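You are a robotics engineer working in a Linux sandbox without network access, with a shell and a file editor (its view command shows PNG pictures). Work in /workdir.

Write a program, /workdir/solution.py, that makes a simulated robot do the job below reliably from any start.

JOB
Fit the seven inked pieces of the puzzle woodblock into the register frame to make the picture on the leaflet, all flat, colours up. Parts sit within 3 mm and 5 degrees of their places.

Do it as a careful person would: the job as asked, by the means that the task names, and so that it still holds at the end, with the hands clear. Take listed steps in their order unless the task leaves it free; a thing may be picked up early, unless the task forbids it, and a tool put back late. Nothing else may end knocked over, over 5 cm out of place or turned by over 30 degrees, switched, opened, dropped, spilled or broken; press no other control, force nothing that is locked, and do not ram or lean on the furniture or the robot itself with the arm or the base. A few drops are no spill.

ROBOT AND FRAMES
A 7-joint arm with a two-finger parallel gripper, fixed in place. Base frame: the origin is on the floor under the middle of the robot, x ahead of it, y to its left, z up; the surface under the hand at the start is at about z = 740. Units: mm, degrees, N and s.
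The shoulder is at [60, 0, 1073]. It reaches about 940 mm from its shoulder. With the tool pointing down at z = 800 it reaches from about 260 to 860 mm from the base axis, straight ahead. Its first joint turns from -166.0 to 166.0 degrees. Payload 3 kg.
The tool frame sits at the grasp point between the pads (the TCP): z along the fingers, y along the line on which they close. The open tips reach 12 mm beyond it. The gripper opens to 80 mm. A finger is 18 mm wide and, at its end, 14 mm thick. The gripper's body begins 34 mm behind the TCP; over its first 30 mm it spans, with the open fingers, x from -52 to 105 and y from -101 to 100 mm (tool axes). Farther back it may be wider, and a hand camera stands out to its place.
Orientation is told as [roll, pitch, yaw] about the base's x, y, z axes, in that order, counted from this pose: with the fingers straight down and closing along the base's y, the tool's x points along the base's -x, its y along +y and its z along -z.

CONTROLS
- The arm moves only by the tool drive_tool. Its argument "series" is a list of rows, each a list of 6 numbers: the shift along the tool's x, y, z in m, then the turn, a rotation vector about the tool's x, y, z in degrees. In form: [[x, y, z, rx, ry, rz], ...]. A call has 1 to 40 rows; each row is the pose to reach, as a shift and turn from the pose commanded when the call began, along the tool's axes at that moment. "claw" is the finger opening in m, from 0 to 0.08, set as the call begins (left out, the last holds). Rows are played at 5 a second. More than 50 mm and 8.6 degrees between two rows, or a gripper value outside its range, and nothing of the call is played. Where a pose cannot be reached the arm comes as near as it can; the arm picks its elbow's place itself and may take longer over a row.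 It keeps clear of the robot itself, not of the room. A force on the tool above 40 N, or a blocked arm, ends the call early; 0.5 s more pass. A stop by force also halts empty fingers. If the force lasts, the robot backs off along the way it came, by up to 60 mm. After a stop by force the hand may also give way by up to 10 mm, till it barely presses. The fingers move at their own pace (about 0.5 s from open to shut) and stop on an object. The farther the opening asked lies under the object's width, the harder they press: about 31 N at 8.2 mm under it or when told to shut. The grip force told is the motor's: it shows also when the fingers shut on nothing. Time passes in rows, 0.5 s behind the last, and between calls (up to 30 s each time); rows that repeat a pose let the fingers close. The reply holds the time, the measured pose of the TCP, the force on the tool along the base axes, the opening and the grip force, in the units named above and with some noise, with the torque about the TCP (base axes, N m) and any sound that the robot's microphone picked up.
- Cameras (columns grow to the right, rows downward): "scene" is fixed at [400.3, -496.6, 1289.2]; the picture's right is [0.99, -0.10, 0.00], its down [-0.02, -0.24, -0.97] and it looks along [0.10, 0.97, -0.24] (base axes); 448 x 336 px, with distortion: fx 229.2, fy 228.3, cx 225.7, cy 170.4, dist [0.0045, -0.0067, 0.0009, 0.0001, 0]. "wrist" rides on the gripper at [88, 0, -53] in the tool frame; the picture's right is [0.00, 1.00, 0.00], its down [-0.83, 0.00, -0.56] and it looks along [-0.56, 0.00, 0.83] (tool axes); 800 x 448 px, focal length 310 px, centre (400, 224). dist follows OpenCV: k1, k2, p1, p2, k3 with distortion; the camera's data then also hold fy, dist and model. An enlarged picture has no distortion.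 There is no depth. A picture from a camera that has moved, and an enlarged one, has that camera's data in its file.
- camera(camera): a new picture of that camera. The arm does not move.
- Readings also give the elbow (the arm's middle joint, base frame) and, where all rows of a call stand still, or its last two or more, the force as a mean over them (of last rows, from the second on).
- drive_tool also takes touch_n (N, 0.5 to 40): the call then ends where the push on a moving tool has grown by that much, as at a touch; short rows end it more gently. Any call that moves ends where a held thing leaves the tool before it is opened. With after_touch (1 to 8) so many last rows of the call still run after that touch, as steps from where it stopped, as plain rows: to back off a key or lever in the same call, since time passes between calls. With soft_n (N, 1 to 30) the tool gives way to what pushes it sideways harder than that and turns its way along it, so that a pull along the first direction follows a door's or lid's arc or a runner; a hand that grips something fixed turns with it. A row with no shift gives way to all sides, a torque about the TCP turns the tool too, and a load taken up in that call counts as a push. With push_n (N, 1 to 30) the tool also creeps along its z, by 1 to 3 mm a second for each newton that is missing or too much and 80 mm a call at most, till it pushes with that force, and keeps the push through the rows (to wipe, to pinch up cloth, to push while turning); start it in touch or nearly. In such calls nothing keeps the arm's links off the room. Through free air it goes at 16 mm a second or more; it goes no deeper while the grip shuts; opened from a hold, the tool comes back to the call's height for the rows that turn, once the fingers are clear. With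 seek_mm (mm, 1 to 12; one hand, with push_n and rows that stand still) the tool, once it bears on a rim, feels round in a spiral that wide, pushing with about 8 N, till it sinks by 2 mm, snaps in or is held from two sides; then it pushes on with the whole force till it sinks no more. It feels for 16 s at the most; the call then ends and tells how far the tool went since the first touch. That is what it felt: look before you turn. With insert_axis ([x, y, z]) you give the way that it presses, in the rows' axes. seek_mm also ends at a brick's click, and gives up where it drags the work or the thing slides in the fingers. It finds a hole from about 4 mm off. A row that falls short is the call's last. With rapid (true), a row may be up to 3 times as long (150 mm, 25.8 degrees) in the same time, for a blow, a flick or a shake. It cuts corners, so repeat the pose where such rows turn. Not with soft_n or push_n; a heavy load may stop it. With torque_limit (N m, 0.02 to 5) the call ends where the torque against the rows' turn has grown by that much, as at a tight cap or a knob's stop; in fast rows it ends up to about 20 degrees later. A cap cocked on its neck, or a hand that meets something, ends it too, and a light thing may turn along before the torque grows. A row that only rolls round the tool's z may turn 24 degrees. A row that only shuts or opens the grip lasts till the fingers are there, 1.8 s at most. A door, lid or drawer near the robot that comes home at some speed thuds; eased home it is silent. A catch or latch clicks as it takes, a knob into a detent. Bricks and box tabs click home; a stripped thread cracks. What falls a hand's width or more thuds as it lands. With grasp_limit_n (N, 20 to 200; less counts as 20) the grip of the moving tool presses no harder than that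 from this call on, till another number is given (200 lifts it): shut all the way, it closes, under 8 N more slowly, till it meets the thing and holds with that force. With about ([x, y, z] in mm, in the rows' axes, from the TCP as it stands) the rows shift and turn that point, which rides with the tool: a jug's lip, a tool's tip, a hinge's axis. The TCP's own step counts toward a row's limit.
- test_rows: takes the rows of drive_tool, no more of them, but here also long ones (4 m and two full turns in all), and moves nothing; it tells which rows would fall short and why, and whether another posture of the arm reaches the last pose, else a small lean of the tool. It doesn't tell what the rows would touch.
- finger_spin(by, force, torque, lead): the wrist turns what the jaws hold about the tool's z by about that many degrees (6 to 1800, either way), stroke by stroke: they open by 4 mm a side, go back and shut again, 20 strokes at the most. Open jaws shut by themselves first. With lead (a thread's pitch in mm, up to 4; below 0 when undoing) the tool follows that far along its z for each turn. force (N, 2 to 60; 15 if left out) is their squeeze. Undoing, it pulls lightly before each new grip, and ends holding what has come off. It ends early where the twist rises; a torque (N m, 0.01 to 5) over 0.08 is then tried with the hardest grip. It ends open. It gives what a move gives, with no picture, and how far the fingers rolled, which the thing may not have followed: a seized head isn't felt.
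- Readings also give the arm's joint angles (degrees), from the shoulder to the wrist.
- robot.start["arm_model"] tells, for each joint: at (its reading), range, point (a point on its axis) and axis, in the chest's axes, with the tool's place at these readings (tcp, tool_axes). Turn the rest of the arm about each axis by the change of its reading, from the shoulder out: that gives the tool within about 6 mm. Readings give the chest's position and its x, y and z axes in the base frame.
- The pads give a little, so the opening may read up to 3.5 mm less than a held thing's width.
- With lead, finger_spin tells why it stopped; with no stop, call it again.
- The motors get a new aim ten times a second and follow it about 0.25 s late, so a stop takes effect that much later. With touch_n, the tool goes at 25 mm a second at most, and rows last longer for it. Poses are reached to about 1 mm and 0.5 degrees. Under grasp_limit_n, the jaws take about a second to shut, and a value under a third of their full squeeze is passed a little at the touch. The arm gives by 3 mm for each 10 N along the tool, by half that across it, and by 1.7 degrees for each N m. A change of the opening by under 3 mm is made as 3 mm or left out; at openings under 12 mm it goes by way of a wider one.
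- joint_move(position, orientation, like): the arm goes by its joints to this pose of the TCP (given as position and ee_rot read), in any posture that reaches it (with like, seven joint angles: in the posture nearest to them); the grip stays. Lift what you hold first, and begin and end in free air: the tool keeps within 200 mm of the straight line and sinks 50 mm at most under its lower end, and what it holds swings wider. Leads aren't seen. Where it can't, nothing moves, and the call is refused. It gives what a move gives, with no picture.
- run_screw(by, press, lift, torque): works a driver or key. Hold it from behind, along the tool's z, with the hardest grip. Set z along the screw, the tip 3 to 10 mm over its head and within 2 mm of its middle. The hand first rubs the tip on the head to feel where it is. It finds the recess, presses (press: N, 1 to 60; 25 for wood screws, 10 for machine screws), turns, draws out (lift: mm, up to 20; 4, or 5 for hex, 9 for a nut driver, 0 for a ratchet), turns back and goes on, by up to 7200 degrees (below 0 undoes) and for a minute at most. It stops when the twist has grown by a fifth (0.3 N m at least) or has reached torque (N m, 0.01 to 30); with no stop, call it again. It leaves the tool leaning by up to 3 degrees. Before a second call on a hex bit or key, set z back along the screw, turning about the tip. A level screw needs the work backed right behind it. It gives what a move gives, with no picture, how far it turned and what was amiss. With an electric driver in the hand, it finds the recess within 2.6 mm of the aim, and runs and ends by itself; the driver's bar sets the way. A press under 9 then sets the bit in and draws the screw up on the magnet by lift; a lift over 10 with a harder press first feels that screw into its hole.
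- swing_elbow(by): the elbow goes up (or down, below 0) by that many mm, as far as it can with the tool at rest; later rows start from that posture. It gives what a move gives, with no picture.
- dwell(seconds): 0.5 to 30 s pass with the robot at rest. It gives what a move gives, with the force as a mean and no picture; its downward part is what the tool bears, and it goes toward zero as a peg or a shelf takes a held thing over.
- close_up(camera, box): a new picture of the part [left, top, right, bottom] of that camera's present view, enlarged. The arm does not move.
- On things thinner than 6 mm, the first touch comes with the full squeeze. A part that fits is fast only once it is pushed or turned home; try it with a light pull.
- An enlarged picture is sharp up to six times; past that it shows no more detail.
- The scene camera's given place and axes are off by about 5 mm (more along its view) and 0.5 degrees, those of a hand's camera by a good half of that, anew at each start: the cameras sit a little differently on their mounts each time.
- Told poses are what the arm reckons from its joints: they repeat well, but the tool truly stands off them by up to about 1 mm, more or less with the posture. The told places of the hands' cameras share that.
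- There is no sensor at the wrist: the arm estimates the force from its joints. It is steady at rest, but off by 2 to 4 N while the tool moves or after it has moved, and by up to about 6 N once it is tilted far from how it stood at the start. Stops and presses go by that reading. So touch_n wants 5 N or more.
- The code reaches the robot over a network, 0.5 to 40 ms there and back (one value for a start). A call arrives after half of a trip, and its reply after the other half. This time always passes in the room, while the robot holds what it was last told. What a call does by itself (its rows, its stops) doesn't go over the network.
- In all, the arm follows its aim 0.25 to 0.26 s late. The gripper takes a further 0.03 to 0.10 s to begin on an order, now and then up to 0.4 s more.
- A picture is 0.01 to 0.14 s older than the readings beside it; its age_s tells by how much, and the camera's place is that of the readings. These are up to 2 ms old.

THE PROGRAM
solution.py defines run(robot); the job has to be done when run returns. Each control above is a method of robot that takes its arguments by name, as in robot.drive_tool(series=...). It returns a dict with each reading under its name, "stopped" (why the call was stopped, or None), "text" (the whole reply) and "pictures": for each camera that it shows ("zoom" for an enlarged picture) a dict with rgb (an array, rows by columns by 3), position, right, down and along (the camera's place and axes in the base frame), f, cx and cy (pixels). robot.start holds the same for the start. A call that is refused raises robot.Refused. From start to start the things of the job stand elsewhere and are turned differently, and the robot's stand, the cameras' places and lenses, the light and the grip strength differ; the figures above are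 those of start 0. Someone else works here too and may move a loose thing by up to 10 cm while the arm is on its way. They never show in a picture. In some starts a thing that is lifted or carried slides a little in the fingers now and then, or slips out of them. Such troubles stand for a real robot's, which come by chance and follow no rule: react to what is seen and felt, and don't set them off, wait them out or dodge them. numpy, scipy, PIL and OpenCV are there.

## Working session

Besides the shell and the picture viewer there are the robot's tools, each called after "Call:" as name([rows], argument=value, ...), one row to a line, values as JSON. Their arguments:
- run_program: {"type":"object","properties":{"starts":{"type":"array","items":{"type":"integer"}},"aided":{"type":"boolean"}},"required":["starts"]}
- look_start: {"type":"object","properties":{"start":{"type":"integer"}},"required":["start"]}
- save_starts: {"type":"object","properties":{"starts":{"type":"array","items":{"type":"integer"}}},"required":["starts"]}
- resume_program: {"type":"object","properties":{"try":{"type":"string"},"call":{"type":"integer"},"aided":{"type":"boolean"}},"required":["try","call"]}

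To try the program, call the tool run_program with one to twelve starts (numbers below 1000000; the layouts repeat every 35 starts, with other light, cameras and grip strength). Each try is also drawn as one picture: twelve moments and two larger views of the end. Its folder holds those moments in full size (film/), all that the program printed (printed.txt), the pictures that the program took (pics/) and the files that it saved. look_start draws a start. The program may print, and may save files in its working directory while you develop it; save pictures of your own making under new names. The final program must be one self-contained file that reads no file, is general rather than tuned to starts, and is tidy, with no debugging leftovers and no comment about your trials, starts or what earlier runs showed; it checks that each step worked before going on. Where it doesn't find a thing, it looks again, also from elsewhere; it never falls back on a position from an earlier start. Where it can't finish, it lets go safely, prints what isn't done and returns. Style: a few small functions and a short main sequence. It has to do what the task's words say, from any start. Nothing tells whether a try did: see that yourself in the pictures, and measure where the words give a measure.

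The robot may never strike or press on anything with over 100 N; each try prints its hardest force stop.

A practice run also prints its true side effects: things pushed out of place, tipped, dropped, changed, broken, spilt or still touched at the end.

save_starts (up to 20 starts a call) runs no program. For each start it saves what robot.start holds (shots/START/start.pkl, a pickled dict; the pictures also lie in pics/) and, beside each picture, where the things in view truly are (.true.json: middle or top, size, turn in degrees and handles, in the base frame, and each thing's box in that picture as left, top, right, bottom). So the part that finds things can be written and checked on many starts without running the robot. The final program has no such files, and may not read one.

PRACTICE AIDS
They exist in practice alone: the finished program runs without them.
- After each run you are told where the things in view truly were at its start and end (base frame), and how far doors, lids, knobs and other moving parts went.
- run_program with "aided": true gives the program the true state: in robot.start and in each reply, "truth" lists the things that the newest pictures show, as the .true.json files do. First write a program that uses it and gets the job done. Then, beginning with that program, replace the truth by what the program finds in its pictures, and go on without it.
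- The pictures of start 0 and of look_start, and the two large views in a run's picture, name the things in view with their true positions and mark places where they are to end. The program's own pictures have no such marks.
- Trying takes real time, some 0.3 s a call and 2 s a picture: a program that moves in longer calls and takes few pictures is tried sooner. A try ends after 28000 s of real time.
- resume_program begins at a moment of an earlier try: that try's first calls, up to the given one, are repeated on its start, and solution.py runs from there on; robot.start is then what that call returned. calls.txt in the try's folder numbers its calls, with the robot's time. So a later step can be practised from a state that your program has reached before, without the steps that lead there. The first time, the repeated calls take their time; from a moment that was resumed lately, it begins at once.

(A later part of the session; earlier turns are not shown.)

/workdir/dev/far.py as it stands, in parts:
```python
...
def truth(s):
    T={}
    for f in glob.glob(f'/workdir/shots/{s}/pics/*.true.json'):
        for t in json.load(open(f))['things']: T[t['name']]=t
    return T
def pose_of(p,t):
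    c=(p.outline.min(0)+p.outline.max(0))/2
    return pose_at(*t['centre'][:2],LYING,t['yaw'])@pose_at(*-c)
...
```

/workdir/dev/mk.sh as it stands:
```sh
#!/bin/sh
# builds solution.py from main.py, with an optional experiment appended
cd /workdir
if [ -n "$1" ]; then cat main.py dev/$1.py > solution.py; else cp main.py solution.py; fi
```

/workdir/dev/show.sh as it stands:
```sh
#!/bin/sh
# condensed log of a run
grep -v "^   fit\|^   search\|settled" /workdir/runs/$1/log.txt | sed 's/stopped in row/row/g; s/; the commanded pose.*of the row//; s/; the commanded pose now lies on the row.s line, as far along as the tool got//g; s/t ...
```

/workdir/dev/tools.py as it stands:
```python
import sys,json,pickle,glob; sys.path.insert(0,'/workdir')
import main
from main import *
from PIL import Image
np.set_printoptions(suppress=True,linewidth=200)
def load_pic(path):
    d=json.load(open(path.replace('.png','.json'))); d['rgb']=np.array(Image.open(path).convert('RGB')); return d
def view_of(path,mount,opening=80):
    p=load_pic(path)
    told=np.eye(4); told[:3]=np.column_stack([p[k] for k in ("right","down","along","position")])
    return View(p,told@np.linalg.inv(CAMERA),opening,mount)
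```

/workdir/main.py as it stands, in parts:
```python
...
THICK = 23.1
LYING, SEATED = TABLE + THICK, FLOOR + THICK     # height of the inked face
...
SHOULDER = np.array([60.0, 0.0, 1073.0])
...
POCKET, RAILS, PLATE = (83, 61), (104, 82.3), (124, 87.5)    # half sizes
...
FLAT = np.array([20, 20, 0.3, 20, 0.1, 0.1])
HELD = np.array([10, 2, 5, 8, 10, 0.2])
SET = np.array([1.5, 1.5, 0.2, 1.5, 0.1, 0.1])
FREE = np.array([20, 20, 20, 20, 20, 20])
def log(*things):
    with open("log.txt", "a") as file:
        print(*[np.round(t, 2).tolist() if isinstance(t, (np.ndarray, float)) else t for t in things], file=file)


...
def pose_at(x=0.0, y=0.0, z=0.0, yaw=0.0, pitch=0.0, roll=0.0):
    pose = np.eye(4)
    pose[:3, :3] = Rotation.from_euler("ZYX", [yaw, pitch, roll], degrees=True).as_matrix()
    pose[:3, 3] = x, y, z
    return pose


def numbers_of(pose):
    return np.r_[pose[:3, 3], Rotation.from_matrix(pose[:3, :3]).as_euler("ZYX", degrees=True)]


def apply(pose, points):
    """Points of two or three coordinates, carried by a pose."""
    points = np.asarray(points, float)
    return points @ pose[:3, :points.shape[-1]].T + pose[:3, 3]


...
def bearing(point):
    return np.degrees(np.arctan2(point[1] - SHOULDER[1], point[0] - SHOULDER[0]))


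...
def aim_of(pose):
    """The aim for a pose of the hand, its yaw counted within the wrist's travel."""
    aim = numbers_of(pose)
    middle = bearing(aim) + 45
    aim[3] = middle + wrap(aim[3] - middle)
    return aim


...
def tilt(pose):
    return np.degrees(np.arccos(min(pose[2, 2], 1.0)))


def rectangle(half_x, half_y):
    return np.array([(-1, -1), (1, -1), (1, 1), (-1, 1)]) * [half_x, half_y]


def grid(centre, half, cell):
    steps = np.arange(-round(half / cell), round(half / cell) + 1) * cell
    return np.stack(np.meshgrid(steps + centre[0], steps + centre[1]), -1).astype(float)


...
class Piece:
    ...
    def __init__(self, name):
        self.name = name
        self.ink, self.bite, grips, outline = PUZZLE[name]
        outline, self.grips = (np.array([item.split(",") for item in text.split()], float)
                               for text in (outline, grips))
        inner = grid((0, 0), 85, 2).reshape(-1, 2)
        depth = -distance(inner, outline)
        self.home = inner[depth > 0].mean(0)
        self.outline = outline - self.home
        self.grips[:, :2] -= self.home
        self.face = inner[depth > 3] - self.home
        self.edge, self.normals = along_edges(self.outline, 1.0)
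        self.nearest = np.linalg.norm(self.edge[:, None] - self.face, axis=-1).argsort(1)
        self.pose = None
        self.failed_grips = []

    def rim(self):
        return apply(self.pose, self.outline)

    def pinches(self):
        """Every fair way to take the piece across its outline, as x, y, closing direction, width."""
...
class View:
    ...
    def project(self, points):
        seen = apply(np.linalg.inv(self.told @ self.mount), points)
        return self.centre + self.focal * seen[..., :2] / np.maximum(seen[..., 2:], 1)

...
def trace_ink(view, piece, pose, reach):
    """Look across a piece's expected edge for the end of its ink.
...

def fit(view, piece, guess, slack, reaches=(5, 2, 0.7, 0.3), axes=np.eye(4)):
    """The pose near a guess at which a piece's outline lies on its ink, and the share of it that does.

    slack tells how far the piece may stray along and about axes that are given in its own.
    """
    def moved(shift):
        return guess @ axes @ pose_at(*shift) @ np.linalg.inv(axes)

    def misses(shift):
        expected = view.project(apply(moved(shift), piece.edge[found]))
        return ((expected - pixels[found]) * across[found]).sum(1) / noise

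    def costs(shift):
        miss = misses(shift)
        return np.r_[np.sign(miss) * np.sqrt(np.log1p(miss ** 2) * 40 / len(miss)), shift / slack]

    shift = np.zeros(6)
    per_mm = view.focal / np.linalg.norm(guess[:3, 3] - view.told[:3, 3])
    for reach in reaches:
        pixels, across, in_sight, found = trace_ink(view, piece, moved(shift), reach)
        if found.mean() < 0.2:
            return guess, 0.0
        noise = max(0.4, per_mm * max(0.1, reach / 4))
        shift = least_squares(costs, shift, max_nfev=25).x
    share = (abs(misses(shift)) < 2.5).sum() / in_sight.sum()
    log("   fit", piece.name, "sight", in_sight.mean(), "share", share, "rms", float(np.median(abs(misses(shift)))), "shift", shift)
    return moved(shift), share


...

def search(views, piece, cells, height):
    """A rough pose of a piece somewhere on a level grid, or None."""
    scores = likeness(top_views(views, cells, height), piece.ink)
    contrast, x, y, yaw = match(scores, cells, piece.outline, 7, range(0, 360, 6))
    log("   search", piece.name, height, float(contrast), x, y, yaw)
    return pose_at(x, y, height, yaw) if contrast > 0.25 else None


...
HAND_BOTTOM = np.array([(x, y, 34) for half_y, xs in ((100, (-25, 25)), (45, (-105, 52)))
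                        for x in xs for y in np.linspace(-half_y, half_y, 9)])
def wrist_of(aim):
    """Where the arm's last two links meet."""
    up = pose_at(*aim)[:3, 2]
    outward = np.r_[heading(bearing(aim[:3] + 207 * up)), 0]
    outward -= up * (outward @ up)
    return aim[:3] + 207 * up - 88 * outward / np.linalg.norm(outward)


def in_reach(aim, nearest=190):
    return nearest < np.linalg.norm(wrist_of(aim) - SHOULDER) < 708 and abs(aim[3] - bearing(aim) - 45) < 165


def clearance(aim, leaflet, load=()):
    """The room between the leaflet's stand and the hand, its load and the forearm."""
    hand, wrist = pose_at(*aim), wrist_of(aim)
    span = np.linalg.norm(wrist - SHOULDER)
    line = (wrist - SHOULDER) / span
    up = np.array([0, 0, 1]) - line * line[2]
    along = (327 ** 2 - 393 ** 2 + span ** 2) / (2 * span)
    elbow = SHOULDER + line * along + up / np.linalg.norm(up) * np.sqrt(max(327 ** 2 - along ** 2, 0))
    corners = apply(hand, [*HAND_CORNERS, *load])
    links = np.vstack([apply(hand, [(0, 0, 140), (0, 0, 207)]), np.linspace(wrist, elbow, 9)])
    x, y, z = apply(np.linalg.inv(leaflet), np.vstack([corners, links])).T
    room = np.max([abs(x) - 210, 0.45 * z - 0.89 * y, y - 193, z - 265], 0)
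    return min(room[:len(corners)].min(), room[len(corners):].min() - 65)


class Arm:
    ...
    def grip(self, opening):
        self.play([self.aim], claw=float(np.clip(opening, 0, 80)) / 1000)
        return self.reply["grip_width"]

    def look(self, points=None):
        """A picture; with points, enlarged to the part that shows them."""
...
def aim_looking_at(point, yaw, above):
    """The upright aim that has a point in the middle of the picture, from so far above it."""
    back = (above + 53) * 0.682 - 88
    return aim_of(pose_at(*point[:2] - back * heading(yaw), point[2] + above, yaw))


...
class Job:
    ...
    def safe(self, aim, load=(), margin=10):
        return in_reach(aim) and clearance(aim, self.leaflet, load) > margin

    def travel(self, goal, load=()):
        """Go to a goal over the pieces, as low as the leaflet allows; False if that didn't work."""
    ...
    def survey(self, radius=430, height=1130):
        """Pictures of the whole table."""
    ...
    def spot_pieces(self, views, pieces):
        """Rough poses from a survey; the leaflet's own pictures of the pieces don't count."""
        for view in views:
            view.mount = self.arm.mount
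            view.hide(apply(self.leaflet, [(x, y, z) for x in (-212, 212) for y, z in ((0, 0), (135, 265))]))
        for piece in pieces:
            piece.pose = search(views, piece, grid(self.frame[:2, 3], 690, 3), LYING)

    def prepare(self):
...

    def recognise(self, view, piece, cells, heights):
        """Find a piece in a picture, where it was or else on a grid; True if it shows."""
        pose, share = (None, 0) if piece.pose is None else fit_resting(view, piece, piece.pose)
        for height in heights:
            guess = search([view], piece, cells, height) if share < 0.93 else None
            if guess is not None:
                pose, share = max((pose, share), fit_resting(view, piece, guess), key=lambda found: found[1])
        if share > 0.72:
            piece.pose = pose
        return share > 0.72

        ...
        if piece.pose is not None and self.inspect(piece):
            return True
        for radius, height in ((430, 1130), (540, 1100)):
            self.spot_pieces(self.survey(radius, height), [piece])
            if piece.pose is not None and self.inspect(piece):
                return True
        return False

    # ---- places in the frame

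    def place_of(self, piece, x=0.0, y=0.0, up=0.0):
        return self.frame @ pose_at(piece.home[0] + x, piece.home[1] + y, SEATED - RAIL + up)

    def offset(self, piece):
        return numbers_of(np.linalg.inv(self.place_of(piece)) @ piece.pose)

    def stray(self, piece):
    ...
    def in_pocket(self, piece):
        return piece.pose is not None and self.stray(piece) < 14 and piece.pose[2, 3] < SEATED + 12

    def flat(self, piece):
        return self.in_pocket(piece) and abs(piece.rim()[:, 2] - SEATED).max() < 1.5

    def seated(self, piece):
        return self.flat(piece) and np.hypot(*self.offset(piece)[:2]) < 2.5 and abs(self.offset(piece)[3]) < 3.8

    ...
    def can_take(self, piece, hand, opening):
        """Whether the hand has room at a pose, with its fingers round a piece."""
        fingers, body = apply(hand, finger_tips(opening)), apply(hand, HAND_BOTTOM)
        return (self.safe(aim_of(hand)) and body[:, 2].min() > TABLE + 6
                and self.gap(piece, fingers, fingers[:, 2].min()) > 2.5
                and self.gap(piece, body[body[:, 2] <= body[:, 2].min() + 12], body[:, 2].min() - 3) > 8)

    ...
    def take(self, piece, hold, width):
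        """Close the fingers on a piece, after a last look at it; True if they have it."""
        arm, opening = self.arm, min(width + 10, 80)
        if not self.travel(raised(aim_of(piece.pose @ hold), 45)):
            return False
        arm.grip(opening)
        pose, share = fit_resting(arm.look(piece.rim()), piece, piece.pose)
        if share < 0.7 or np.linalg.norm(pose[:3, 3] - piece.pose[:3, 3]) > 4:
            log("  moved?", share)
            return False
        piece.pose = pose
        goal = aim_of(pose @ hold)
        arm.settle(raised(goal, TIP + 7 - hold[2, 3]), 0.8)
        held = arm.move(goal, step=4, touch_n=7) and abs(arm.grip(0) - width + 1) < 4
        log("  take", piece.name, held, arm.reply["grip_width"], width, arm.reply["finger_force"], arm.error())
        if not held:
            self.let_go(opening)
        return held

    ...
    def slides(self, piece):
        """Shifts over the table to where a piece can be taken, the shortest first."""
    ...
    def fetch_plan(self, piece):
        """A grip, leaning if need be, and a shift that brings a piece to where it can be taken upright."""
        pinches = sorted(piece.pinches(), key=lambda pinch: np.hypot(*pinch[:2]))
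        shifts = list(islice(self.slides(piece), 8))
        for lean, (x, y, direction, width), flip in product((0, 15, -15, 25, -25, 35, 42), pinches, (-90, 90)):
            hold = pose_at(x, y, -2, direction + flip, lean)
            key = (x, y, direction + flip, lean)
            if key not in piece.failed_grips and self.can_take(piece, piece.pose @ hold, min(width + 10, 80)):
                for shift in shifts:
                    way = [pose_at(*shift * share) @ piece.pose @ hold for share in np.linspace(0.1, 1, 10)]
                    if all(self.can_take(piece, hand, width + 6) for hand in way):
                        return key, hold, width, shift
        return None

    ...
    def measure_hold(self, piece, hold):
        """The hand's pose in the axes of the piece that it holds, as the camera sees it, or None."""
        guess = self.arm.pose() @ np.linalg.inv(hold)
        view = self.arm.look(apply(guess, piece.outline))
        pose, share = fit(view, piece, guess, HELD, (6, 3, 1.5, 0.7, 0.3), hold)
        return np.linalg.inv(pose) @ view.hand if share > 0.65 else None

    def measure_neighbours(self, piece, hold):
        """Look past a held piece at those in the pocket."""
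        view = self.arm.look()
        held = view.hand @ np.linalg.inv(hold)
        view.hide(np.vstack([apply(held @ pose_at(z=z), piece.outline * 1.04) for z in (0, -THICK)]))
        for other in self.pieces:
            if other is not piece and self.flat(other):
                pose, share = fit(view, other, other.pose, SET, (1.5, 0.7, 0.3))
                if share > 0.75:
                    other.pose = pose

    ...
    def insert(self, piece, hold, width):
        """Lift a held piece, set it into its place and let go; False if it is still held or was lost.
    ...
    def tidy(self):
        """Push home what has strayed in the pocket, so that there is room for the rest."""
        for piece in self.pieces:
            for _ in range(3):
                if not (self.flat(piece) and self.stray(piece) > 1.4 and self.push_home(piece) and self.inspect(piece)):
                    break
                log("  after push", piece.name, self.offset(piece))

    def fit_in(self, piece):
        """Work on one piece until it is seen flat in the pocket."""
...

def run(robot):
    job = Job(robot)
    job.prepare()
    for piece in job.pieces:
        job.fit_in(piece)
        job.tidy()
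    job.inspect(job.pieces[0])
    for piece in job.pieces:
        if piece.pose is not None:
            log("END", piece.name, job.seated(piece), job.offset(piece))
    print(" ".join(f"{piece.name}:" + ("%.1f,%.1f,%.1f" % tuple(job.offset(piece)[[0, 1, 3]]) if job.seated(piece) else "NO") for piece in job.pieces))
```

```bash
cd /workdir && cp main.py dev/main_v17.py && python - <<'EOF'
import re
s=open('main.py').read()
def sub(old,new,count=1):
    global s
    assert s.count(old)>=1, old
    s=s.replace(old,new) if count==0 else s.replace(old,new,count)
def between(a,b,new):
    global s
    i=s.index(a); j=s.index(b,i); s=s[:i]+new+s[j:]

between('def fit(view, piece','def search(', '''def fit(views, piece, guess, slack, reaches=(5, 2, 0.7, 0.3), axes=np.eye(4)):
    """The pose near a guess at which a piece's outline lies on its ink, and the share of it that does.

    slack tells how far the piece may stray along and about axes that are given in its own.
    """
    def moved(shift):
        return guess @ axes @ pose_at(*shift) @ np.linalg.inv(axes)

    def misses(shift):
        expected = np.array([view.project(apply(moved(shift), piece.edge)) for view in views])
        return (((expected - pixels) * across).sum(-1) / noise)[found]

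    def costs(shift):
        miss = misses(shift)
        return np.r_[np.sign(miss) * np.sqrt(np.log1p(miss ** 2) * 40 / len(miss)), shift / slack]

    shift = np.zeros(6)
    per_mm = np.array([[view.focal / np.linalg.norm(guess[:3, 3] - view.told[:3, 3])] for view in views])
    for reach in reaches:
        traces = [trace_ink(view, piece, moved(shift), reach) for view in views]
        pixels, across, in_sight, found = map(np.array, zip(*traces))
        if found.mean() < 0.2:
            return guess, 0.0
        noise = np.maximum(0.4, per_mm * max(0.1, reach / 4))
        shift = least_squares(costs, shift, max_nfev=25).x
    share = (abs(misses(shift)) < np.maximum(2.5, 0.6 * per_mm / noise * found)[found]).sum() / in_sight.sum()
    log("   fit", piece.name, "sight", in_sight.mean(), "share", share, "rms", float(np.median(abs(misses(shift)))), "shift", shift)
    return moved(shift), share


def fit_resting(views, piece, guess):
    """Like fit, for a piece at rest: flat on the table or in the pocket, if it may be."""
    pose, share = fit(views, piece, guess, FREE)
    x, y, z, yaw = numbers_of(pose)[:4]
    height = min(LYING, SEATED, key=lambda height: abs(z - height))
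    doubt = 4 if len(views) == 1 else 2
    if share > 0.5 and tilt(pose) < doubt and abs(z - height) < doubt:
        flat = fit(views, piece, pose_at(x, y, height, yaw), FLAT, (2, 0.7, 0.3))
        if flat[1] > share - 0.2:
            return flat
    return pose, share


''')

between('    def recognise(self','    # ---- places in the frame','''    def recognise(self, views, piece, cells, heights):
        """Find a piece in pictures, where it was or else on a grid; True if it shows."""
        pose, share = fit_resting(views, piece, piece.pose)
        for height in heights:
            guess = search(views, piece, cells, height) if share < 0.88 else None
            if guess is not None:
                pose, share = max((pose, share), fit_resting(views, piece, guess), key=lambda found: found[1])
        piece.seen = share > 0.72
        if piece.seen:
            piece.pose = pose
        return piece.seen

    def views_of(self, spot, points=None):
        """Pictures of a spot from one side after another; with points, enlarged to show them."""
        for above, turn in product((125, 200, 280), (0, 110, -70, 60)):
            aim = aim_looking_at(spot, bearing(spot) + turn, above)
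            if self.safe(aim) and in_reach(aim, 245) and self.travel(aim):
                self.arm.grip(80)
                yield self.arm.look(points)

    def inspect_pocket(self):
        """Measure the pieces in the pocket, from two sides to tell their height."""
        spot = self.frame[:3, 3]
        views = list(islice(self.views_of(spot, apply(self.frame, rectangle(*RAILS))), 2))
        for piece in filter(self.in_pocket, self.pieces):
            self.recognise(views, piece, grid(spot, 130, 1.6), (SEATED, SEATED + 12, SEATED + THICK))

    def inspect(self, piece):
        """Look closely where a piece was, and note the others round it; True if it shows."""
        if self.in_pocket(piece):
            self.inspect_pocket()
            if piece.seen:
                return True
        spot = piece.pose[:3, 3]
        cells = grid(spot, 160, 1.6)
        for view in islice(self.views_of(spot), 2):
            if self.recognise([view], piece, cells, (LYING, SEATED, LYING + 14, SEATED + THICK)):
                for other in self.pieces:
                    if other is not piece and other.pose is not None and not self.in_pocket(other):
                        self.recognise([view], other, cells, (LYING,))
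                return True
        return False

    def locate(self, piece):
        """Find a piece where it was, or else anywhere on the table."""
        if piece.pose is not None and self.inspect(piece):
            return True
        for radius, height in ((430, 1130), (540, 1100)):
            self.spot_pieces(self.survey(radius, height), [piece])
            if piece.pose is not None and self.inspect(piece):
                return True
        return False

''')
sub("        self.pose = None\n        self.failed_grips","        self.pose = None\n        self.seen = False\n        self.failed_grips")
sub("fit_resting(arm.look(piece.rim()), piece","fit_resting([arm.look(piece.rim())], piece")
sub("fit(view, piece, guess, HELD","fit([view], piece, guess, HELD")
sub("fit(view, other, other.pose, SET","fit([view], other, other.pose, SET")
sub("return self.in_pocket(piece) and abs(piece.rim()","return piece.seen and self.in_pocket(piece) and abs(piece.rim()")
sub("< 708 and","< 713 and")
sub("(0, 15, -15, 25, -25, 35, 42), pinches","(0, 15, -15, 25, -25, 35, 42, 48), pinches")
s=s[:s.index('def run(robot)')]+'''def run(robot):
    job = Job(robot)
    try:
        job.prepare()
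        for _ in range(2):
            for piece in job.pieces:
                if not job.flat(piece):
                    job.fit_in(piece)
                job.tidy()
    except (Trouble, robot.Refused) as trouble:
        print("Stopped:", trouble)
    for piece in job.pieces:
        if piece.pose is not None:
            log("END", piece.name, job.seated(piece), job.offset(piece))
    undone = [piece.name for piece in job.pieces if not job.seated(piece)]
    print("Not in place: " + ", ".join(undone) if undone else "All seven pieces are in place.")
'''
open('main.py','w').write(s)
EOF
dev/mk.sh; cat > dev/t2.py <<'EOF'
import sys; sys.path.insert(0,'/workdir/dev')
from far import *
import time
class R: start=dict(position=[77,379,1041],ee_rot=[0,0,0])
j=Job(R()); T=truth(2)
j.frame=pose_at(595.42,216.55,761.14,-85.13); j.leaflet=pose_at(824.9,234.23,740,-85.19)
for p in j.pieces: p.pose=pose_of(p,T[p.name+' piece'])
corners=np.vstack([apply(j.frame,rectangle(*PLATE)),*[p.rim() for p in j.pieces]])[:,:2]
j.area=cv2.convexHull(corners.astype(np.float32))[:,0].astype(float)
for p in j.pieces[:-1]: p.pose=j.place_of(p)
c=j.pieces[-1]; c.pose=pose_at(669.48,633.83,763.22,84.52)
t=time.time(); print(j.fetch_plan(c),time.time()-t)
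EOF
python dev/t2.py
```

```text
None 0.6342575550079346
```

```bash
cd /workdir && cat >> dev/t2.py <<'EOF'
print(list(islice(j.slides(c),8)))
for lean in (35,42,48,55):
  for x,y,d,w in c.pinches():
    for f in (-90,90):
        h=c.pose@pose_at(x,y,-2,d+f,lean); a=aim_of(h); sp=np.linalg.norm(wrist_of(a)-SHOULDER)
        if sp<725: print(lean,np.round([x,y,d+f,w]),round(sp),round(a[3]-bearing(a)),apply(h,HAND_BOTTOM)[:,2].min().round(),j.can_take(c,h,w+10))
EOF
python dev/t2.py
```

```text
None 0.6335492134094238
[array([-83.17503684, -86.49805343,   0.        ]), array([-102.72825978,  -62.02342012,    0.        ]), array([ -57.9535726 , -105.07798734,    0.        ]), array([-110.90004912, -115.3307379 ,    0.        ]), array([-136.97101304,  -82.69789349,    0.        ]), array([ -77.27143013, -140.10398312,    0.        ]), array([ -38.37689087, -155.32937342,    0.        ]), array([   3.13297008, -159.96932362,    0.        ])]
35 [  9.  27. 105.  64.] 721 142 759.0 False
42 [  9.  21. 105.  66.] 719 142 752.0 False
42 [  9.  27. 105.  64.] 715 142 752.0 False
48 [  9.  21. 105.  66.] 715 142 745.0 False
48 [  9.  27. 105.  64.] 712 142 745.0 False
55 [  9.  21. 105.  66.] 713 142 738.0 False
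55 [  9.  27. 105.  64.] 710 142 738.0 False
```

```bash
cd /workdir && python - <<'EOF'
s=open('main.py').read()
i=s.index('def in_reach'); j=s.index('def clearance')
s=s[:i]+'''def in_reach(aim, nearest=190):
    """Whether the arm gets there; its last few mm are kept for a hand that has to lean as well."""
    farthest = 706 + max(aim[4], -aim[4], 8) / 4
    return nearest < np.linalg.norm(wrist_of(aim) - SHOULDER) < farthest and abs(aim[3] - bearing(aim) - 45) < 165


'''+s[j:]
s=s.replace("(0, 15, -15, 25, -25, 35, 42, 48)","(0, 15, -15, 25, -25, 35, 42, 46)")
open('main.py','w').write(s)
EOF
dev/mk.sh; python dev/t2.py | head -1
```

```text
((np.float64(8.53404503499287), np.float64(27.336199098901655), 105, 42), array([[-0.19234003, -0.96592583, -0.17318374,  8.53404503],
```

Call:
run_program(starts=[2,1,5,13,16,31])

```text
start 2: the program ran to its end; ended at 386 s after 231 calls; force stops 0; side effects: none; picture: runs/018_start2/film.png
truly, at the start (base frame, mm): sea piece middle [720.0, -43.0, 752.0], turned -6.0 degrees; hull piece middle [422.0, 218.0, 752.0], turned -17.0 degrees; sail piece middle [387.0, 103.0, 752.0], turned -26.0 degrees; headland piece middle [478.0, 553.0, 752.0], turned -121.0 degrees; sun piece middle [828.0, -151.0, 752.0], turned 44.0 degrees; sky piece middle [611.0, 414.0, 752.0], turned 35.0 degrees; cloud piece middle [677.0, 644.0, 752.0], turned 85.0 degrees
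truly, at the end (base frame, mm): sea piece middle [554.0, 213.0, 761.0], turned -85.0 degrees; hull piece middle [569.0, 242.0, 761.0], turned -84.0 degrees; sail piece middle [617.0, 247.0, 761.0], turned -83.0 degrees; headland piece middle [594.0, 172.0, 761.0], turned -85.0 degrees; sun piece middle [620.0, 176.0, 761.0], turned -85.0 degrees; sky piece middle [623.0, 182.0, 761.0], turned -85.0 degrees; cloud piece middle [677.0, 644.0, 752.0], turned 85.0 degrees; relief ink tin middle [914.0, 627.0, 767.0], turned -62.0 degrees
Not in place: cloud

start 1: the program ran to its end; ended at 507 s after 305 calls; force stops 0; side effects: none; picture: runs/018_start1/film.png
truly, at the start (base frame, mm): sea piece middle [600.0, 150.0, 752.0], turned -6.0 degrees; hull piece middle [391.0, 665.0, 752.0], turned -90.0 degrees; sail piece middle [813.0, 190.0, 752.0], turned -145.0 degrees; headland piece middle [286.0, 723.0, 752.0], turned -37.0 degrees; sun piece middle [805.0, 287.0, 752.0], turned -97.0 degrees; sky piece middle [502.0, 727.0, 752.0], turned 105.0 degrees; cloud piece middle [414.0, 438.0, 752.0], turned -83.0 degrees
truly, at the end (base frame, mm): sea piece middle [580.0, 394.0, 761.0], turned -51.0 degrees; hull piece middle [576.0, 426.0, 761.0], turned -51.0 degrees; sail piece middle [612.0, 457.0, 761.0], turned -51.0 degrees; headland piece middle [636.0, 382.0, 761.0], turned -51.0 degrees; sun piece middle [655.0, 400.0, 761.0], turned -53.0 degrees; sky piece middle [654.0, 408.0, 761.0], turned -51.0 degrees; cloud piece middle [591.0, 471.0, 761.0], turned -51.0 degrees; leaflet middle [818.0, 604.0, 873.0], turned -43.0 degrees
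All seven pieces are in place.

start 5: the program ran to its end; ended at 374 s after 214 calls; force stops 0; side effects: none; picture: runs/018_start5/film.png
truly, at the start (base frame, mm): sea piece middle [294.0, -413.0, 752.0], turned -27.0 degrees; hull piece middle [494.0, -477.0, 752.0], turned 111.0 degrees; sail piece middle [433.0, -780.0, 752.0], turned -153.0 degrees; headland piece middle [467.0, -369.0, 752.0], turned 41.0 degrees; sun piece middle [175.0, -640.0, 752.0], turned -55.0 degrees; sky piece middle [577.0, -562.0, 752.0], turned -158.0 degrees; cloud piece middle [605.0, -367.0, 752.0], turned -162.0 degrees
truly, at the end (base frame, mm): sea piece middle [343.0, -590.0, 761.0], turned -141.0 degrees; hull piece middle [377.0, -587.0, 761.0], turned -141.0 degrees; sail piece middle [433.0, -780.0, 752.0], turned -153.0 degrees; headland piece middle [330.0, -645.0, 761.0], turned -141.0 degrees; sun piece middle [349.0, -665.0, 761.0], turned -139.0 degrees; sky piece middle [357.0, -665.0, 761.0], turned -141.0 degrees; cloud piece middle [421.0, -603.0, 761.0], turned -141.0 degrees; leaflet middle [569.0, -870.0, 873.0], turned -141.0 degrees
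Not in place: sail

start 13: the program ran to its end; ended at 516 s after 288 calls; force stops 0; side effects: none; picture: runs/018_start13/film.png
truly, at the start (base frame, mm): sea piece middle [716.0, -165.0, 752.0], turned 38.0 degrees; hull piece middle [485.0, 108.0, 752.0], turned -2.0 degrees; sail piece middle [437.0, -2.0, 752.0], turned 30.0 degrees; headland piece middle [618.0, 240.0, 752.0], turned 168.0 degrees; sun piece middle [553.0, -226.0, 752.0], turned 44.0 degrees; sky piece middle [637.0, 384.0, 752.0], turned 138.0 degrees; cloud piece middle [893.0, 274.0, 752.0], turned -46.0 degrees
truly, at the end (base frame, mm): sea piece middle [600.0, 17.0, 761.0], turned -94.0 degrees; hull piece middle [620.0, 43.0, 761.0], turned -95.0 degrees; sail piece middle [668.0, 40.0, 761.0], turned -94.0 degrees; headland piece middle [634.0, -30.0, 761.0], turned -94.0 degrees; sun piece middle [660.0, -30.0, 761.0], turned -93.0 degrees; sky piece middle [665.0, -23.0, 761.0], turned -93.0 degrees; cloud piece middle [661.0, 66.0, 761.0], turned -94.0 degrees; leaflet middle [947.0, -77.0, 873.0], turned -92.0 degrees
All seven pieces are in place.

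start 16: the program ran to its end; ended at 486 s after 284 calls; force stops 0; side effects: none; picture: runs/018_start16/film.png
truly, at the start (base frame, mm): sea piece middle [654.0, 294.0, 752.0], turned 23.0 degrees; hull piece middle [304.0, 549.0, 752.0], turned -56.0 degrees; sail piece middle [363.0, 362.0, 752.0], turned -90.0 degrees; headland piece middle [432.0, 629.0, 752.0], turned -111.0 degrees; sun piece middle [647.0, 487.0, 752.0], turned 90.0 degrees; sky piece middle [365.0, 702.0, 752.0], turned -143.0 degrees; cloud piece middle [471.0, 781.0, 752.0], turned 162.0 degrees
truly, at the end (base frame, mm): sea piece middle [479.0, 410.0, 761.0], turned -47.0 degrees; hull piece middle [473.0, 442.0, 761.0], turned -47.0 degrees; sail piece middle [508.0, 474.0, 761.0], turned -48.0 degrees; headland piece middle [535.0, 402.0, 761.0], turned -47.0 degrees; sun piece middle [554.0, 420.0, 761.0], turned -47.0 degrees; sky piece middle [552.0, 428.0, 761.0], turned -47.0 degrees; cloud piece middle [486.0, 488.0, 761.0], turned -47.0 degrees; leaflet middle [741.0, 657.0, 873.0], turned -47.0 degrees
All seven pieces are in place.

start 31: the program ran to its end; ended at 491 s after 279 calls; force stops 0; side effects: none; picture: runs/018_start31/film.png
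truly, at the start (base frame, mm): sea piece middle [517.0, 538.0, 752.0], turned -66.0 degrees; hull piece middle [828.0, 243.0, 752.0], turned 115.0 degrees; sail piece middle [655.0, 396.0, 752.0], turned -64.0 degrees; headland piece middle [790.0, -177.0, 752.0], turned -51.0 degrees; sun piece middle [570.0, 181.0, 752.0], turned 144.0 degrees; sky piece middle [611.0, -143.0, 752.0], turned -78.0 degrees; cloud piece middle [730.0, -309.0, 752.0], turned -56.0 degrees; relief ink tin middle [328.0, -218.0, 767.0], turned 112.0 degrees; relief ink tin middle [347.0, -339.0, 775.0], turned 96.0 degrees; leaflet middle [389.0, 141.0, 873.0], turned 93.0 degrees
truly, at the end (base frame, mm): sea piece middle [729.0, 157.0, 761.0], turned 89.0 degrees; hull piece middle [712.0, 130.0, 761.0], turned 89.0 degrees; sail piece middle [663.0, 130.0, 761.0], turned 90.0 degrees; headland piece middle [694.0, 202.0, 761.0], turned 89.0 degrees; sun piece middle [667.0, 202.0, 761.0], turned 89.0 degrees; sky piece middle [663.0, 195.0, 761.0], turned 89.0 degrees; cloud piece middle [669.0, 105.0, 761.0], turned 89.0 degrees; leaflet middle [389.0, 141.0, 873.0], turned 93.0 degrees
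All seven pieces are in place.
```

```bash
cd /workdir && for s in 2 1 5 13 16 31; do echo == $s; grep -a "fetch\|LOST\|NOT ARR\|no way\|unsettled\|moved?\|push\|False\|FRAME" runs/018_start$s/log.txt | cut -c1-190; done; dev/show.sh 018_start2 | grep -a "LOCATED cloud"; dev/show.sh 018_start5 | grep -a "LOCATED sail"
```

```text
== 2
FRAME [595.54, 216.51, 761.14, -85.14, 0.0, 0.0] LEAFLET [824.97, 234.42, 740.0, -85.22, 0.0, 0.0]
  push headland 102 0.73
  pushed [-0.1, 0.44, -0.04, 0.04, 0.3, 0.1]
  after push headland [-0.32, -0.38, 0.26, -0.54, 0.01, 0.0]
  push sail 162 5.47
  pushed [0.23, 0.29, 0.16, 0.24, 0.1, 0.3]
  after push sail [-0.37, -0.6, 0.02, 1.31, 0.04, 0.02]
  fetch cloud [8.53, 27.34, 105.0, 42.0] 64.46 [-83.2, -86.47, 0.0]
  NOT ARRIVED [643.35, 644.81, 806.22, 189.54, 42.02, -0.01] [-60.55, -94.31, 235.48, -119.54, -35.02, 0.01] None [-0.6, 0.2, 0.0] chest axes: [[1.0, 0.0, 0.0], [0.0, 1.0, 0.0], [0.0, 0.0, 1
  fetch cloud [9.34, 21.34, 105.0, 46.0] 66.0 [-83.2, -86.47, 0.0]
  NOT ARRIVED [649.33, 644.95, 806.22, 189.58, 46.03, -0.01] [-64.93, -95.75, 238.18, -122.28, -39.43, 0.01] None [-1.0, -0.5, -0.6] chest axes: [[1.0, 0.0, 0.0], [0.0, 1.0, 0.0], [0.0, 0.0,
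  fetch cloud [8.53, 27.34, 105.0, 46.0] 64.46 [-83.2, -86.47, 0.0]
  NOT ARRIVED [643.3, 644.74, 806.2, 189.64, 46.02, -0.01] [-61.1, -94.94, 235.4, -120.64, -38.72, -0.19] None [-0.7, 0.5, 0.3] chest axes: [[1.0, 0.0, 0.0], [0.0, 1.0, 0.0], [0.0, 0.0, 1.0]
END cloud False [-346.85, 84.01, -9.03, 169.74, -0.01, -0.02]
== 1
FRAME [611.72, 420.35, 760.96, -51.03, 0.0, 0.0] LEAFLET [757.99, 545.81, 740.0, -45.03, 0.0, 0.0]
  moved? 0.0
  push hull 162 1.01
  pushed [-0.25, -0.43, 0.24, 0.13, 0.0, 0.0]
  after push hull [0.86, -0.46, -0.13, 1.41, 0.02, -0.03]
  push headland 102 0.42
  pushed [0.21, -0.56, -0.16, 0.03, 0.0, 0.1]
  after push headland [0.63, -0.65, -0.02, 0.11, -0.02, 0.01]
  NOT ARRIVED [619.21, 450.85, 809.16, 128.97, 0.0, 0.0] [119.49, -171.25, -0.36, -60.27, 0.1, 0.0] stopped in row 9: the held thing left the tool; the commanded pose is now the measured one
  LOST sail [738.7, 279.6, 808.8] 266.4
  NOT ARRIVED [730.99, 215.42, 797.94, 38.28, 0.01, 0.04] [-0.29, -0.02, -0.64, 0.22, 0.09, -0.14] stopped in row 4: the held thing left the tool; the commanded pose is now the measured one 
  LOST sail [730.7, 215.4, 797.3] 281.5
  fetch sky [7.99, 13.33, 0.0, -25.0] 23.99 [-30.85, -51.46, 0.0]
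  fetch sun [2.98, -11.6, -75.0, 0.0] 40.76 [-32.66, -12.59, 0.0]
  NOT ARRIVED [760.17, 273.5, 762.51, 187.54, 0.02, 0.0] [-0.07, 0.4, 0.79, -0.14, -0.02, 0.1] stopped in row 5: the held thing left the tool; the commanded pose is now the measured one [1.4
== 5
FRAME [369.45, -622.25, 761.14, -141.25, 0.0, 0.0] LEAFLET [512.32, -822.61, 740.0, -141.26, 0.0, 0.0]
  NOT ARRIVED [376.07, -587.45, 776.08, -141.12, 0.59, 0.08] [0.73, -0.45, 0.12, 0.12, -0.09, 0.12] stopped in row 14: the force on the tool changed by as much as was asked; the commanded po
  push hull 90 1.05
  pushed [0.56, 0.07, 0.06, 0.05, 0.0, 0.2]
  after push hull [-0.82, 0.08, 0.05, 0.39, 0.02, -0.01]
END sail False [75.31, 137.36, -8.91, -11.5, -0.0, 0.04]
== 13
FRAME [641.75, 13.62, 761.14, -93.41, 0.0, 0.0] LEAFLET [865.26, -81.26, 740.0, -91.95, 0.0, 0.0]
  push sail 12 1.48
  pushed [-0.21, 0.33, -0.54, 0.01, 0.0, -0.1]
  after push sail [-0.31, -0.41, -0.19, -0.01, 0.03, 0.04]
  fetch cloud [-6.37, -20.87, 255.0, 25.0] 33.52 [-113.5, -38.95, 0.0]
  NOT ARRIVED [872.79, 275.61, 806.16, 209.16, 25.02, 0.0] [-85.79, -25.81, 236.94, -143.56, -18.92, -0.2] None [-1.9, -1.5, 2.0] chest axes: [[1.0, 0.0, 0.0], [0.0, 1.0, 0.0], [0.0, 0.0, 1.
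  fetch cloud [-7.66, -20.83, 240.0, 25.0] 40.03 [-113.51, -38.94, 0.0]
  NOT ARRIVED [871.94, 276.48, 806.15, 194.16, 25.02, -0.0] [-86.24, -28.38, 236.15, -133.16, -18.92, 0.0] None [-0.9, -1.6, 1.3] chest axes: [[1.0, 0.0, 0.0], [0.0, 1.0, 0.0], [0.0, 0.0, 1.
  fetch cloud [-7.16, -26.87, 255.0, 25.0] 32.03 [-113.51, -38.92, 0.0]
  NOT ARRIVED [868.05, 271.77, 806.16, 209.24, 25.02, 0.0] [-79.75, -23.27, 237.14, -137.84, -18.42, -0.3] None [-1.4, -1.3, -0.5] chest axes: [[1.0, 0.0, 0.0], [0.0, 1.0, 0.0], [0.0, 0.0, 1
  fetch cloud [-4.63, -27.72, -90.0, 25.0] 30.89 [-113.51, -38.94, 0.0]
  NOT ARRIVED [869.09, 269.47, 806.15, 224.24, 25.01, 0.01] [-80.09, -21.77, 236.05, -148.64, -18.11, -0.01] None [-0.8, -1.0, 1.2] chest axes: [[1.0, 0.0, 0.0], [0.0, 1.0, 0.0], [0.0, 0.0, 
  fetch cloud [-7.84, -32.9, 255.0, 25.0] 30.24 [-113.51, -38.94, 0.0]
  NOT ARRIVED [863.17, 268.21, 806.15, 209.16, 25.02, 0.0] [-76.27, -21.01, 236.25, -137.36, -18.12, 0.2] None [-0.5, -0.6, -1.0] chest axes: [[1.0, 0.0, 0.0], [0.0, 1.0, 0.0], [0.0, 0.0, 1.
  fetch cloud [-5.26, -33.72, -90.0, 25.0] 29.63 [-113.51, -38.92, 0.0]
  NOT ARRIVED [864.52, 265.71, 806.15, 224.17, 25.02, 0.01] [-71.42, -17.41, 236.85, -137.97, -16.72, -0.41] None [-2.0, -0.6, -0.5] chest axes: [[1.0, 0.0, 0.0], [0.0, 1.0, 0.0], [0.0, 0.0,
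  fetch cloud [-8.65, -38.89, 255.0, 25.0] 28.7 [-113.51, -38.92, 0.0]
  NOT ARRIVED [858.51, 264.52, 806.15, 209.22, 25.02, 0.0] [-68.81, -17.72, 236.45, -130.12, -17.22, -0.2] None [-0.3, 0.1, 0.5] chest axes: [[1.0, 0.0, 0.0], [0.0, 1.0, 0.0], [0.0, 0.0, 1.0
  fetch cloud [-5.9, -39.72, -90.0, 25.0] 28.36 [-113.51, -38.94, 0.0]
  NOT ARRIVED [690.65, 72.62, 808.34, 146.59, 0.0, 0.0] [61.45, 114.98, -0.24, 29.91, -0.3, -0.2] stopped in row 7: the held thing left the tool; the commanded pose is now the measured one [
  LOST cloud [752.1, 187.6, 808.1] 467.6
== 16
FRAME [509.27, 438.36, 761.05, -46.87, 0.0, 0.0] LEAFLET [679.35, 594.3, 740.0, -46.89, 0.0, 0.0]
  push headland 96 1.21
  pushed [-0.26, 0.02, 0.15, 0.17, -0.2, -0.1]
  after push headland [-0.59, 0.07, 0.22, -0.81, -0.02, 0.01]
  push sail 12 2.48
  pushed [0.44, -0.14, 0.15, -0.03, 0.2, 0.1]
  after push sail [1.01, -0.48, 0.57, 1.29, -0.0, 0.0]
  push sail 6 1.04
  pushed [0.04, 0.25, 0.35, 0.17, 0.0, 0.2]
  after push sail [-0.09, -0.11, 0.43, 0.54, 0.02, -0.01]
  fetch cloud [3.78, 19.9, 75.0, 25.0] 53.05 [-57.32, -105.43, 0.0]
  NOT ARRIVED [469.11, 752.42, 806.18, 237.32, 25.02, -0.0] [-44.21, -78.12, 236.12, -133.72, -18.92, 0.1] None [0.3, -1.5, -0.2] chest axes: [[1.0, 0.0, 0.0], [0.0, 1.0, 0.0], [0.0, 0.0, 1.
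  fetch cloud [2.07, 22.04, 60.0, 25.0] 50.03 [-57.33, -105.42, 0.0]
  NOT ARRIVED [470.36, 750.14, 806.17, 222.33, 25.02, -0.01] [-43.66, -77.84, 236.63, -120.83, -18.92, 0.11] None [-1.2, -0.6, 1.1] chest axes: [[1.0, 0.0, 0.0], [0.0, 1.0, 0.0], [0.0, 0.0, 
  fetch cloud [6.33, 25.42, 75.0, 25.0] 55.11 [-57.33, -105.42, 0.0]
  NOT ARRIVED [465.07, 747.88, 806.17, 237.32, 25.02, -0.01] [-39.37, -73.98, 236.83, -128.72, -18.12, -0.19] None [1.0, -1.8, 0.7] chest axes: [[1.0, 0.0001, 0.0], [-0.0001, 1.0, 0.0], [0.0
  fetch cloud [5.32, 27.1, 60.0, 25.0] 50.6 [-57.3, -105.44, 0.0]
  NOT ARRIVED [465.6, 746.48, 806.2, 222.44, 25.03, -0.01] [-38.9, -73.98, 235.8, -117.24, -18.33, -0.19] None [0.0, 1.0, 2.4] chest axes: [[1.0, 0.0, 0.0], [0.0, 1.0, 0.0], [0.0, 0.0, 1.0]]
  fetch cloud [9.96, 26.28, 90.0, 25.0] 60.08 [-57.3, -105.44, 0.0]
  NOT ARRIVED [461.32, 748.57, 806.18, 252.32, 25.03, 0.0] [-35.02, -72.57, 236.52, -134.42, -17.63, -0.0] None [0.1, -0.1, 0.3] chest axes: [[1.0, 0.0, 0.0], [0.0, 1.0, 0.0], [0.0, 0.0, 1.0
  fetch cloud [9.04, 30.91, 75.0, 25.0] 57.52 [-57.32, -105.42, 0.0]
  NOT ARRIVED [461.03, 743.85, 806.15, 237.38, 25.02, -0.0] [-35.73, -69.45, 236.95, -124.98, -17.82, 0.0] None [-1.7, 0.0, -0.3] chest axes: [[1.0, 0.0, 0.0], [0.0, 1.0, 0.0], [0.0, 0.0, 1.
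  fetch cloud [3.78, 19.9, 255.0, -25.0] 53.05 [-57.32, -105.42, 0.0]
  NOT ARRIVED [500.08, 514.43, 808.25, 193.13, 0.0, 0.0] [0.82, -0.03, -0.85, -0.13, 0.0, -0.1] stopped in row 23: the held thing left the tool; the commanded pose is now the measured one [1
  LOST cloud [500.9, 514.4, 807.4] 476.8
== 31
FRAME [687.12, 158.61, 761.09, 89.37, 0.0, 0.0] LEAFLET [485.62, 158.33, 740.0, 93.88, 0.0, 0.0]
  fetch hull [0.16, -0.85, 15.0, 15.0] 29.22 [-16.08, -31.09, 0.0]
  take hull False 22.8 29.22 22.9 [-0.16, -0.11, 0.24, 0.07, 0.16, 0.04]
  fetch hull [-2.34, 1.81, 75.0, 15.0] 66.46 [-7.5, -34.19, 0.0]
  fetch sea [46.19, 3.03, 165.0, 0.0] 45.55 [11.75, -32.97, 0.0]
  take sea False 38.6 45.55 23.0 [0.25, -0.21, 0.09, -0.04, 0.09, 0.06]
  push headland 102 0.91
  pushed [-0.29, -0.08, 0.11, 0.03, -0.1, 0.3]
  after push headland [0.0, -0.54, -0.01, -0.28, -0.04, -0.02]
  moved? 0.0
LOCATED cloud [669.75, 633.72, 763.22, 84.55, -0.01, -0.02] offset [-346.9, 84.06, -9.02, 169.69, -0.01, -0.02] t 364.2
LOCATED cloud [669.7, 633.64, 763.22, 84.59, -0.02, -0.02] offset [-346.82, 84.0, -9.02, 169.73, -0.02, -0.02] t 370.3
LOCATED cloud [669.72, 633.69, 763.2, 84.64, -0.01, -0.02] offset [-346.87, 84.03, -9.04, 169.78, -0.01, -0.02] t 375.9
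LOCATED cloud [669.76, 633.71, 763.21, 84.6, -0.01, -0.02] offset [-346.89, 84.07, -9.04, 169.74, -0.01, -0.02] t 382.2
LOCATED cloud [669.71, 633.67, 763.21, 84.61, -0.01, -0.02] offset [-346.85, 84.01, -9.03, 169.74, -0.01, -0.02] t 385.5
LOCATED sail [427.33, -774.46, 763.34, -152.71, -0.0, 0.04] offset [75.44, 137.58, -8.9, -11.45, -0.0, 0.04] t 226.7
LOCATED sail [427.29, -774.21, 763.34, -152.76, -0.0, 0.04] offset [75.31, 137.36, -8.91, -11.5, -0.0, 0.04] t 373.9
```

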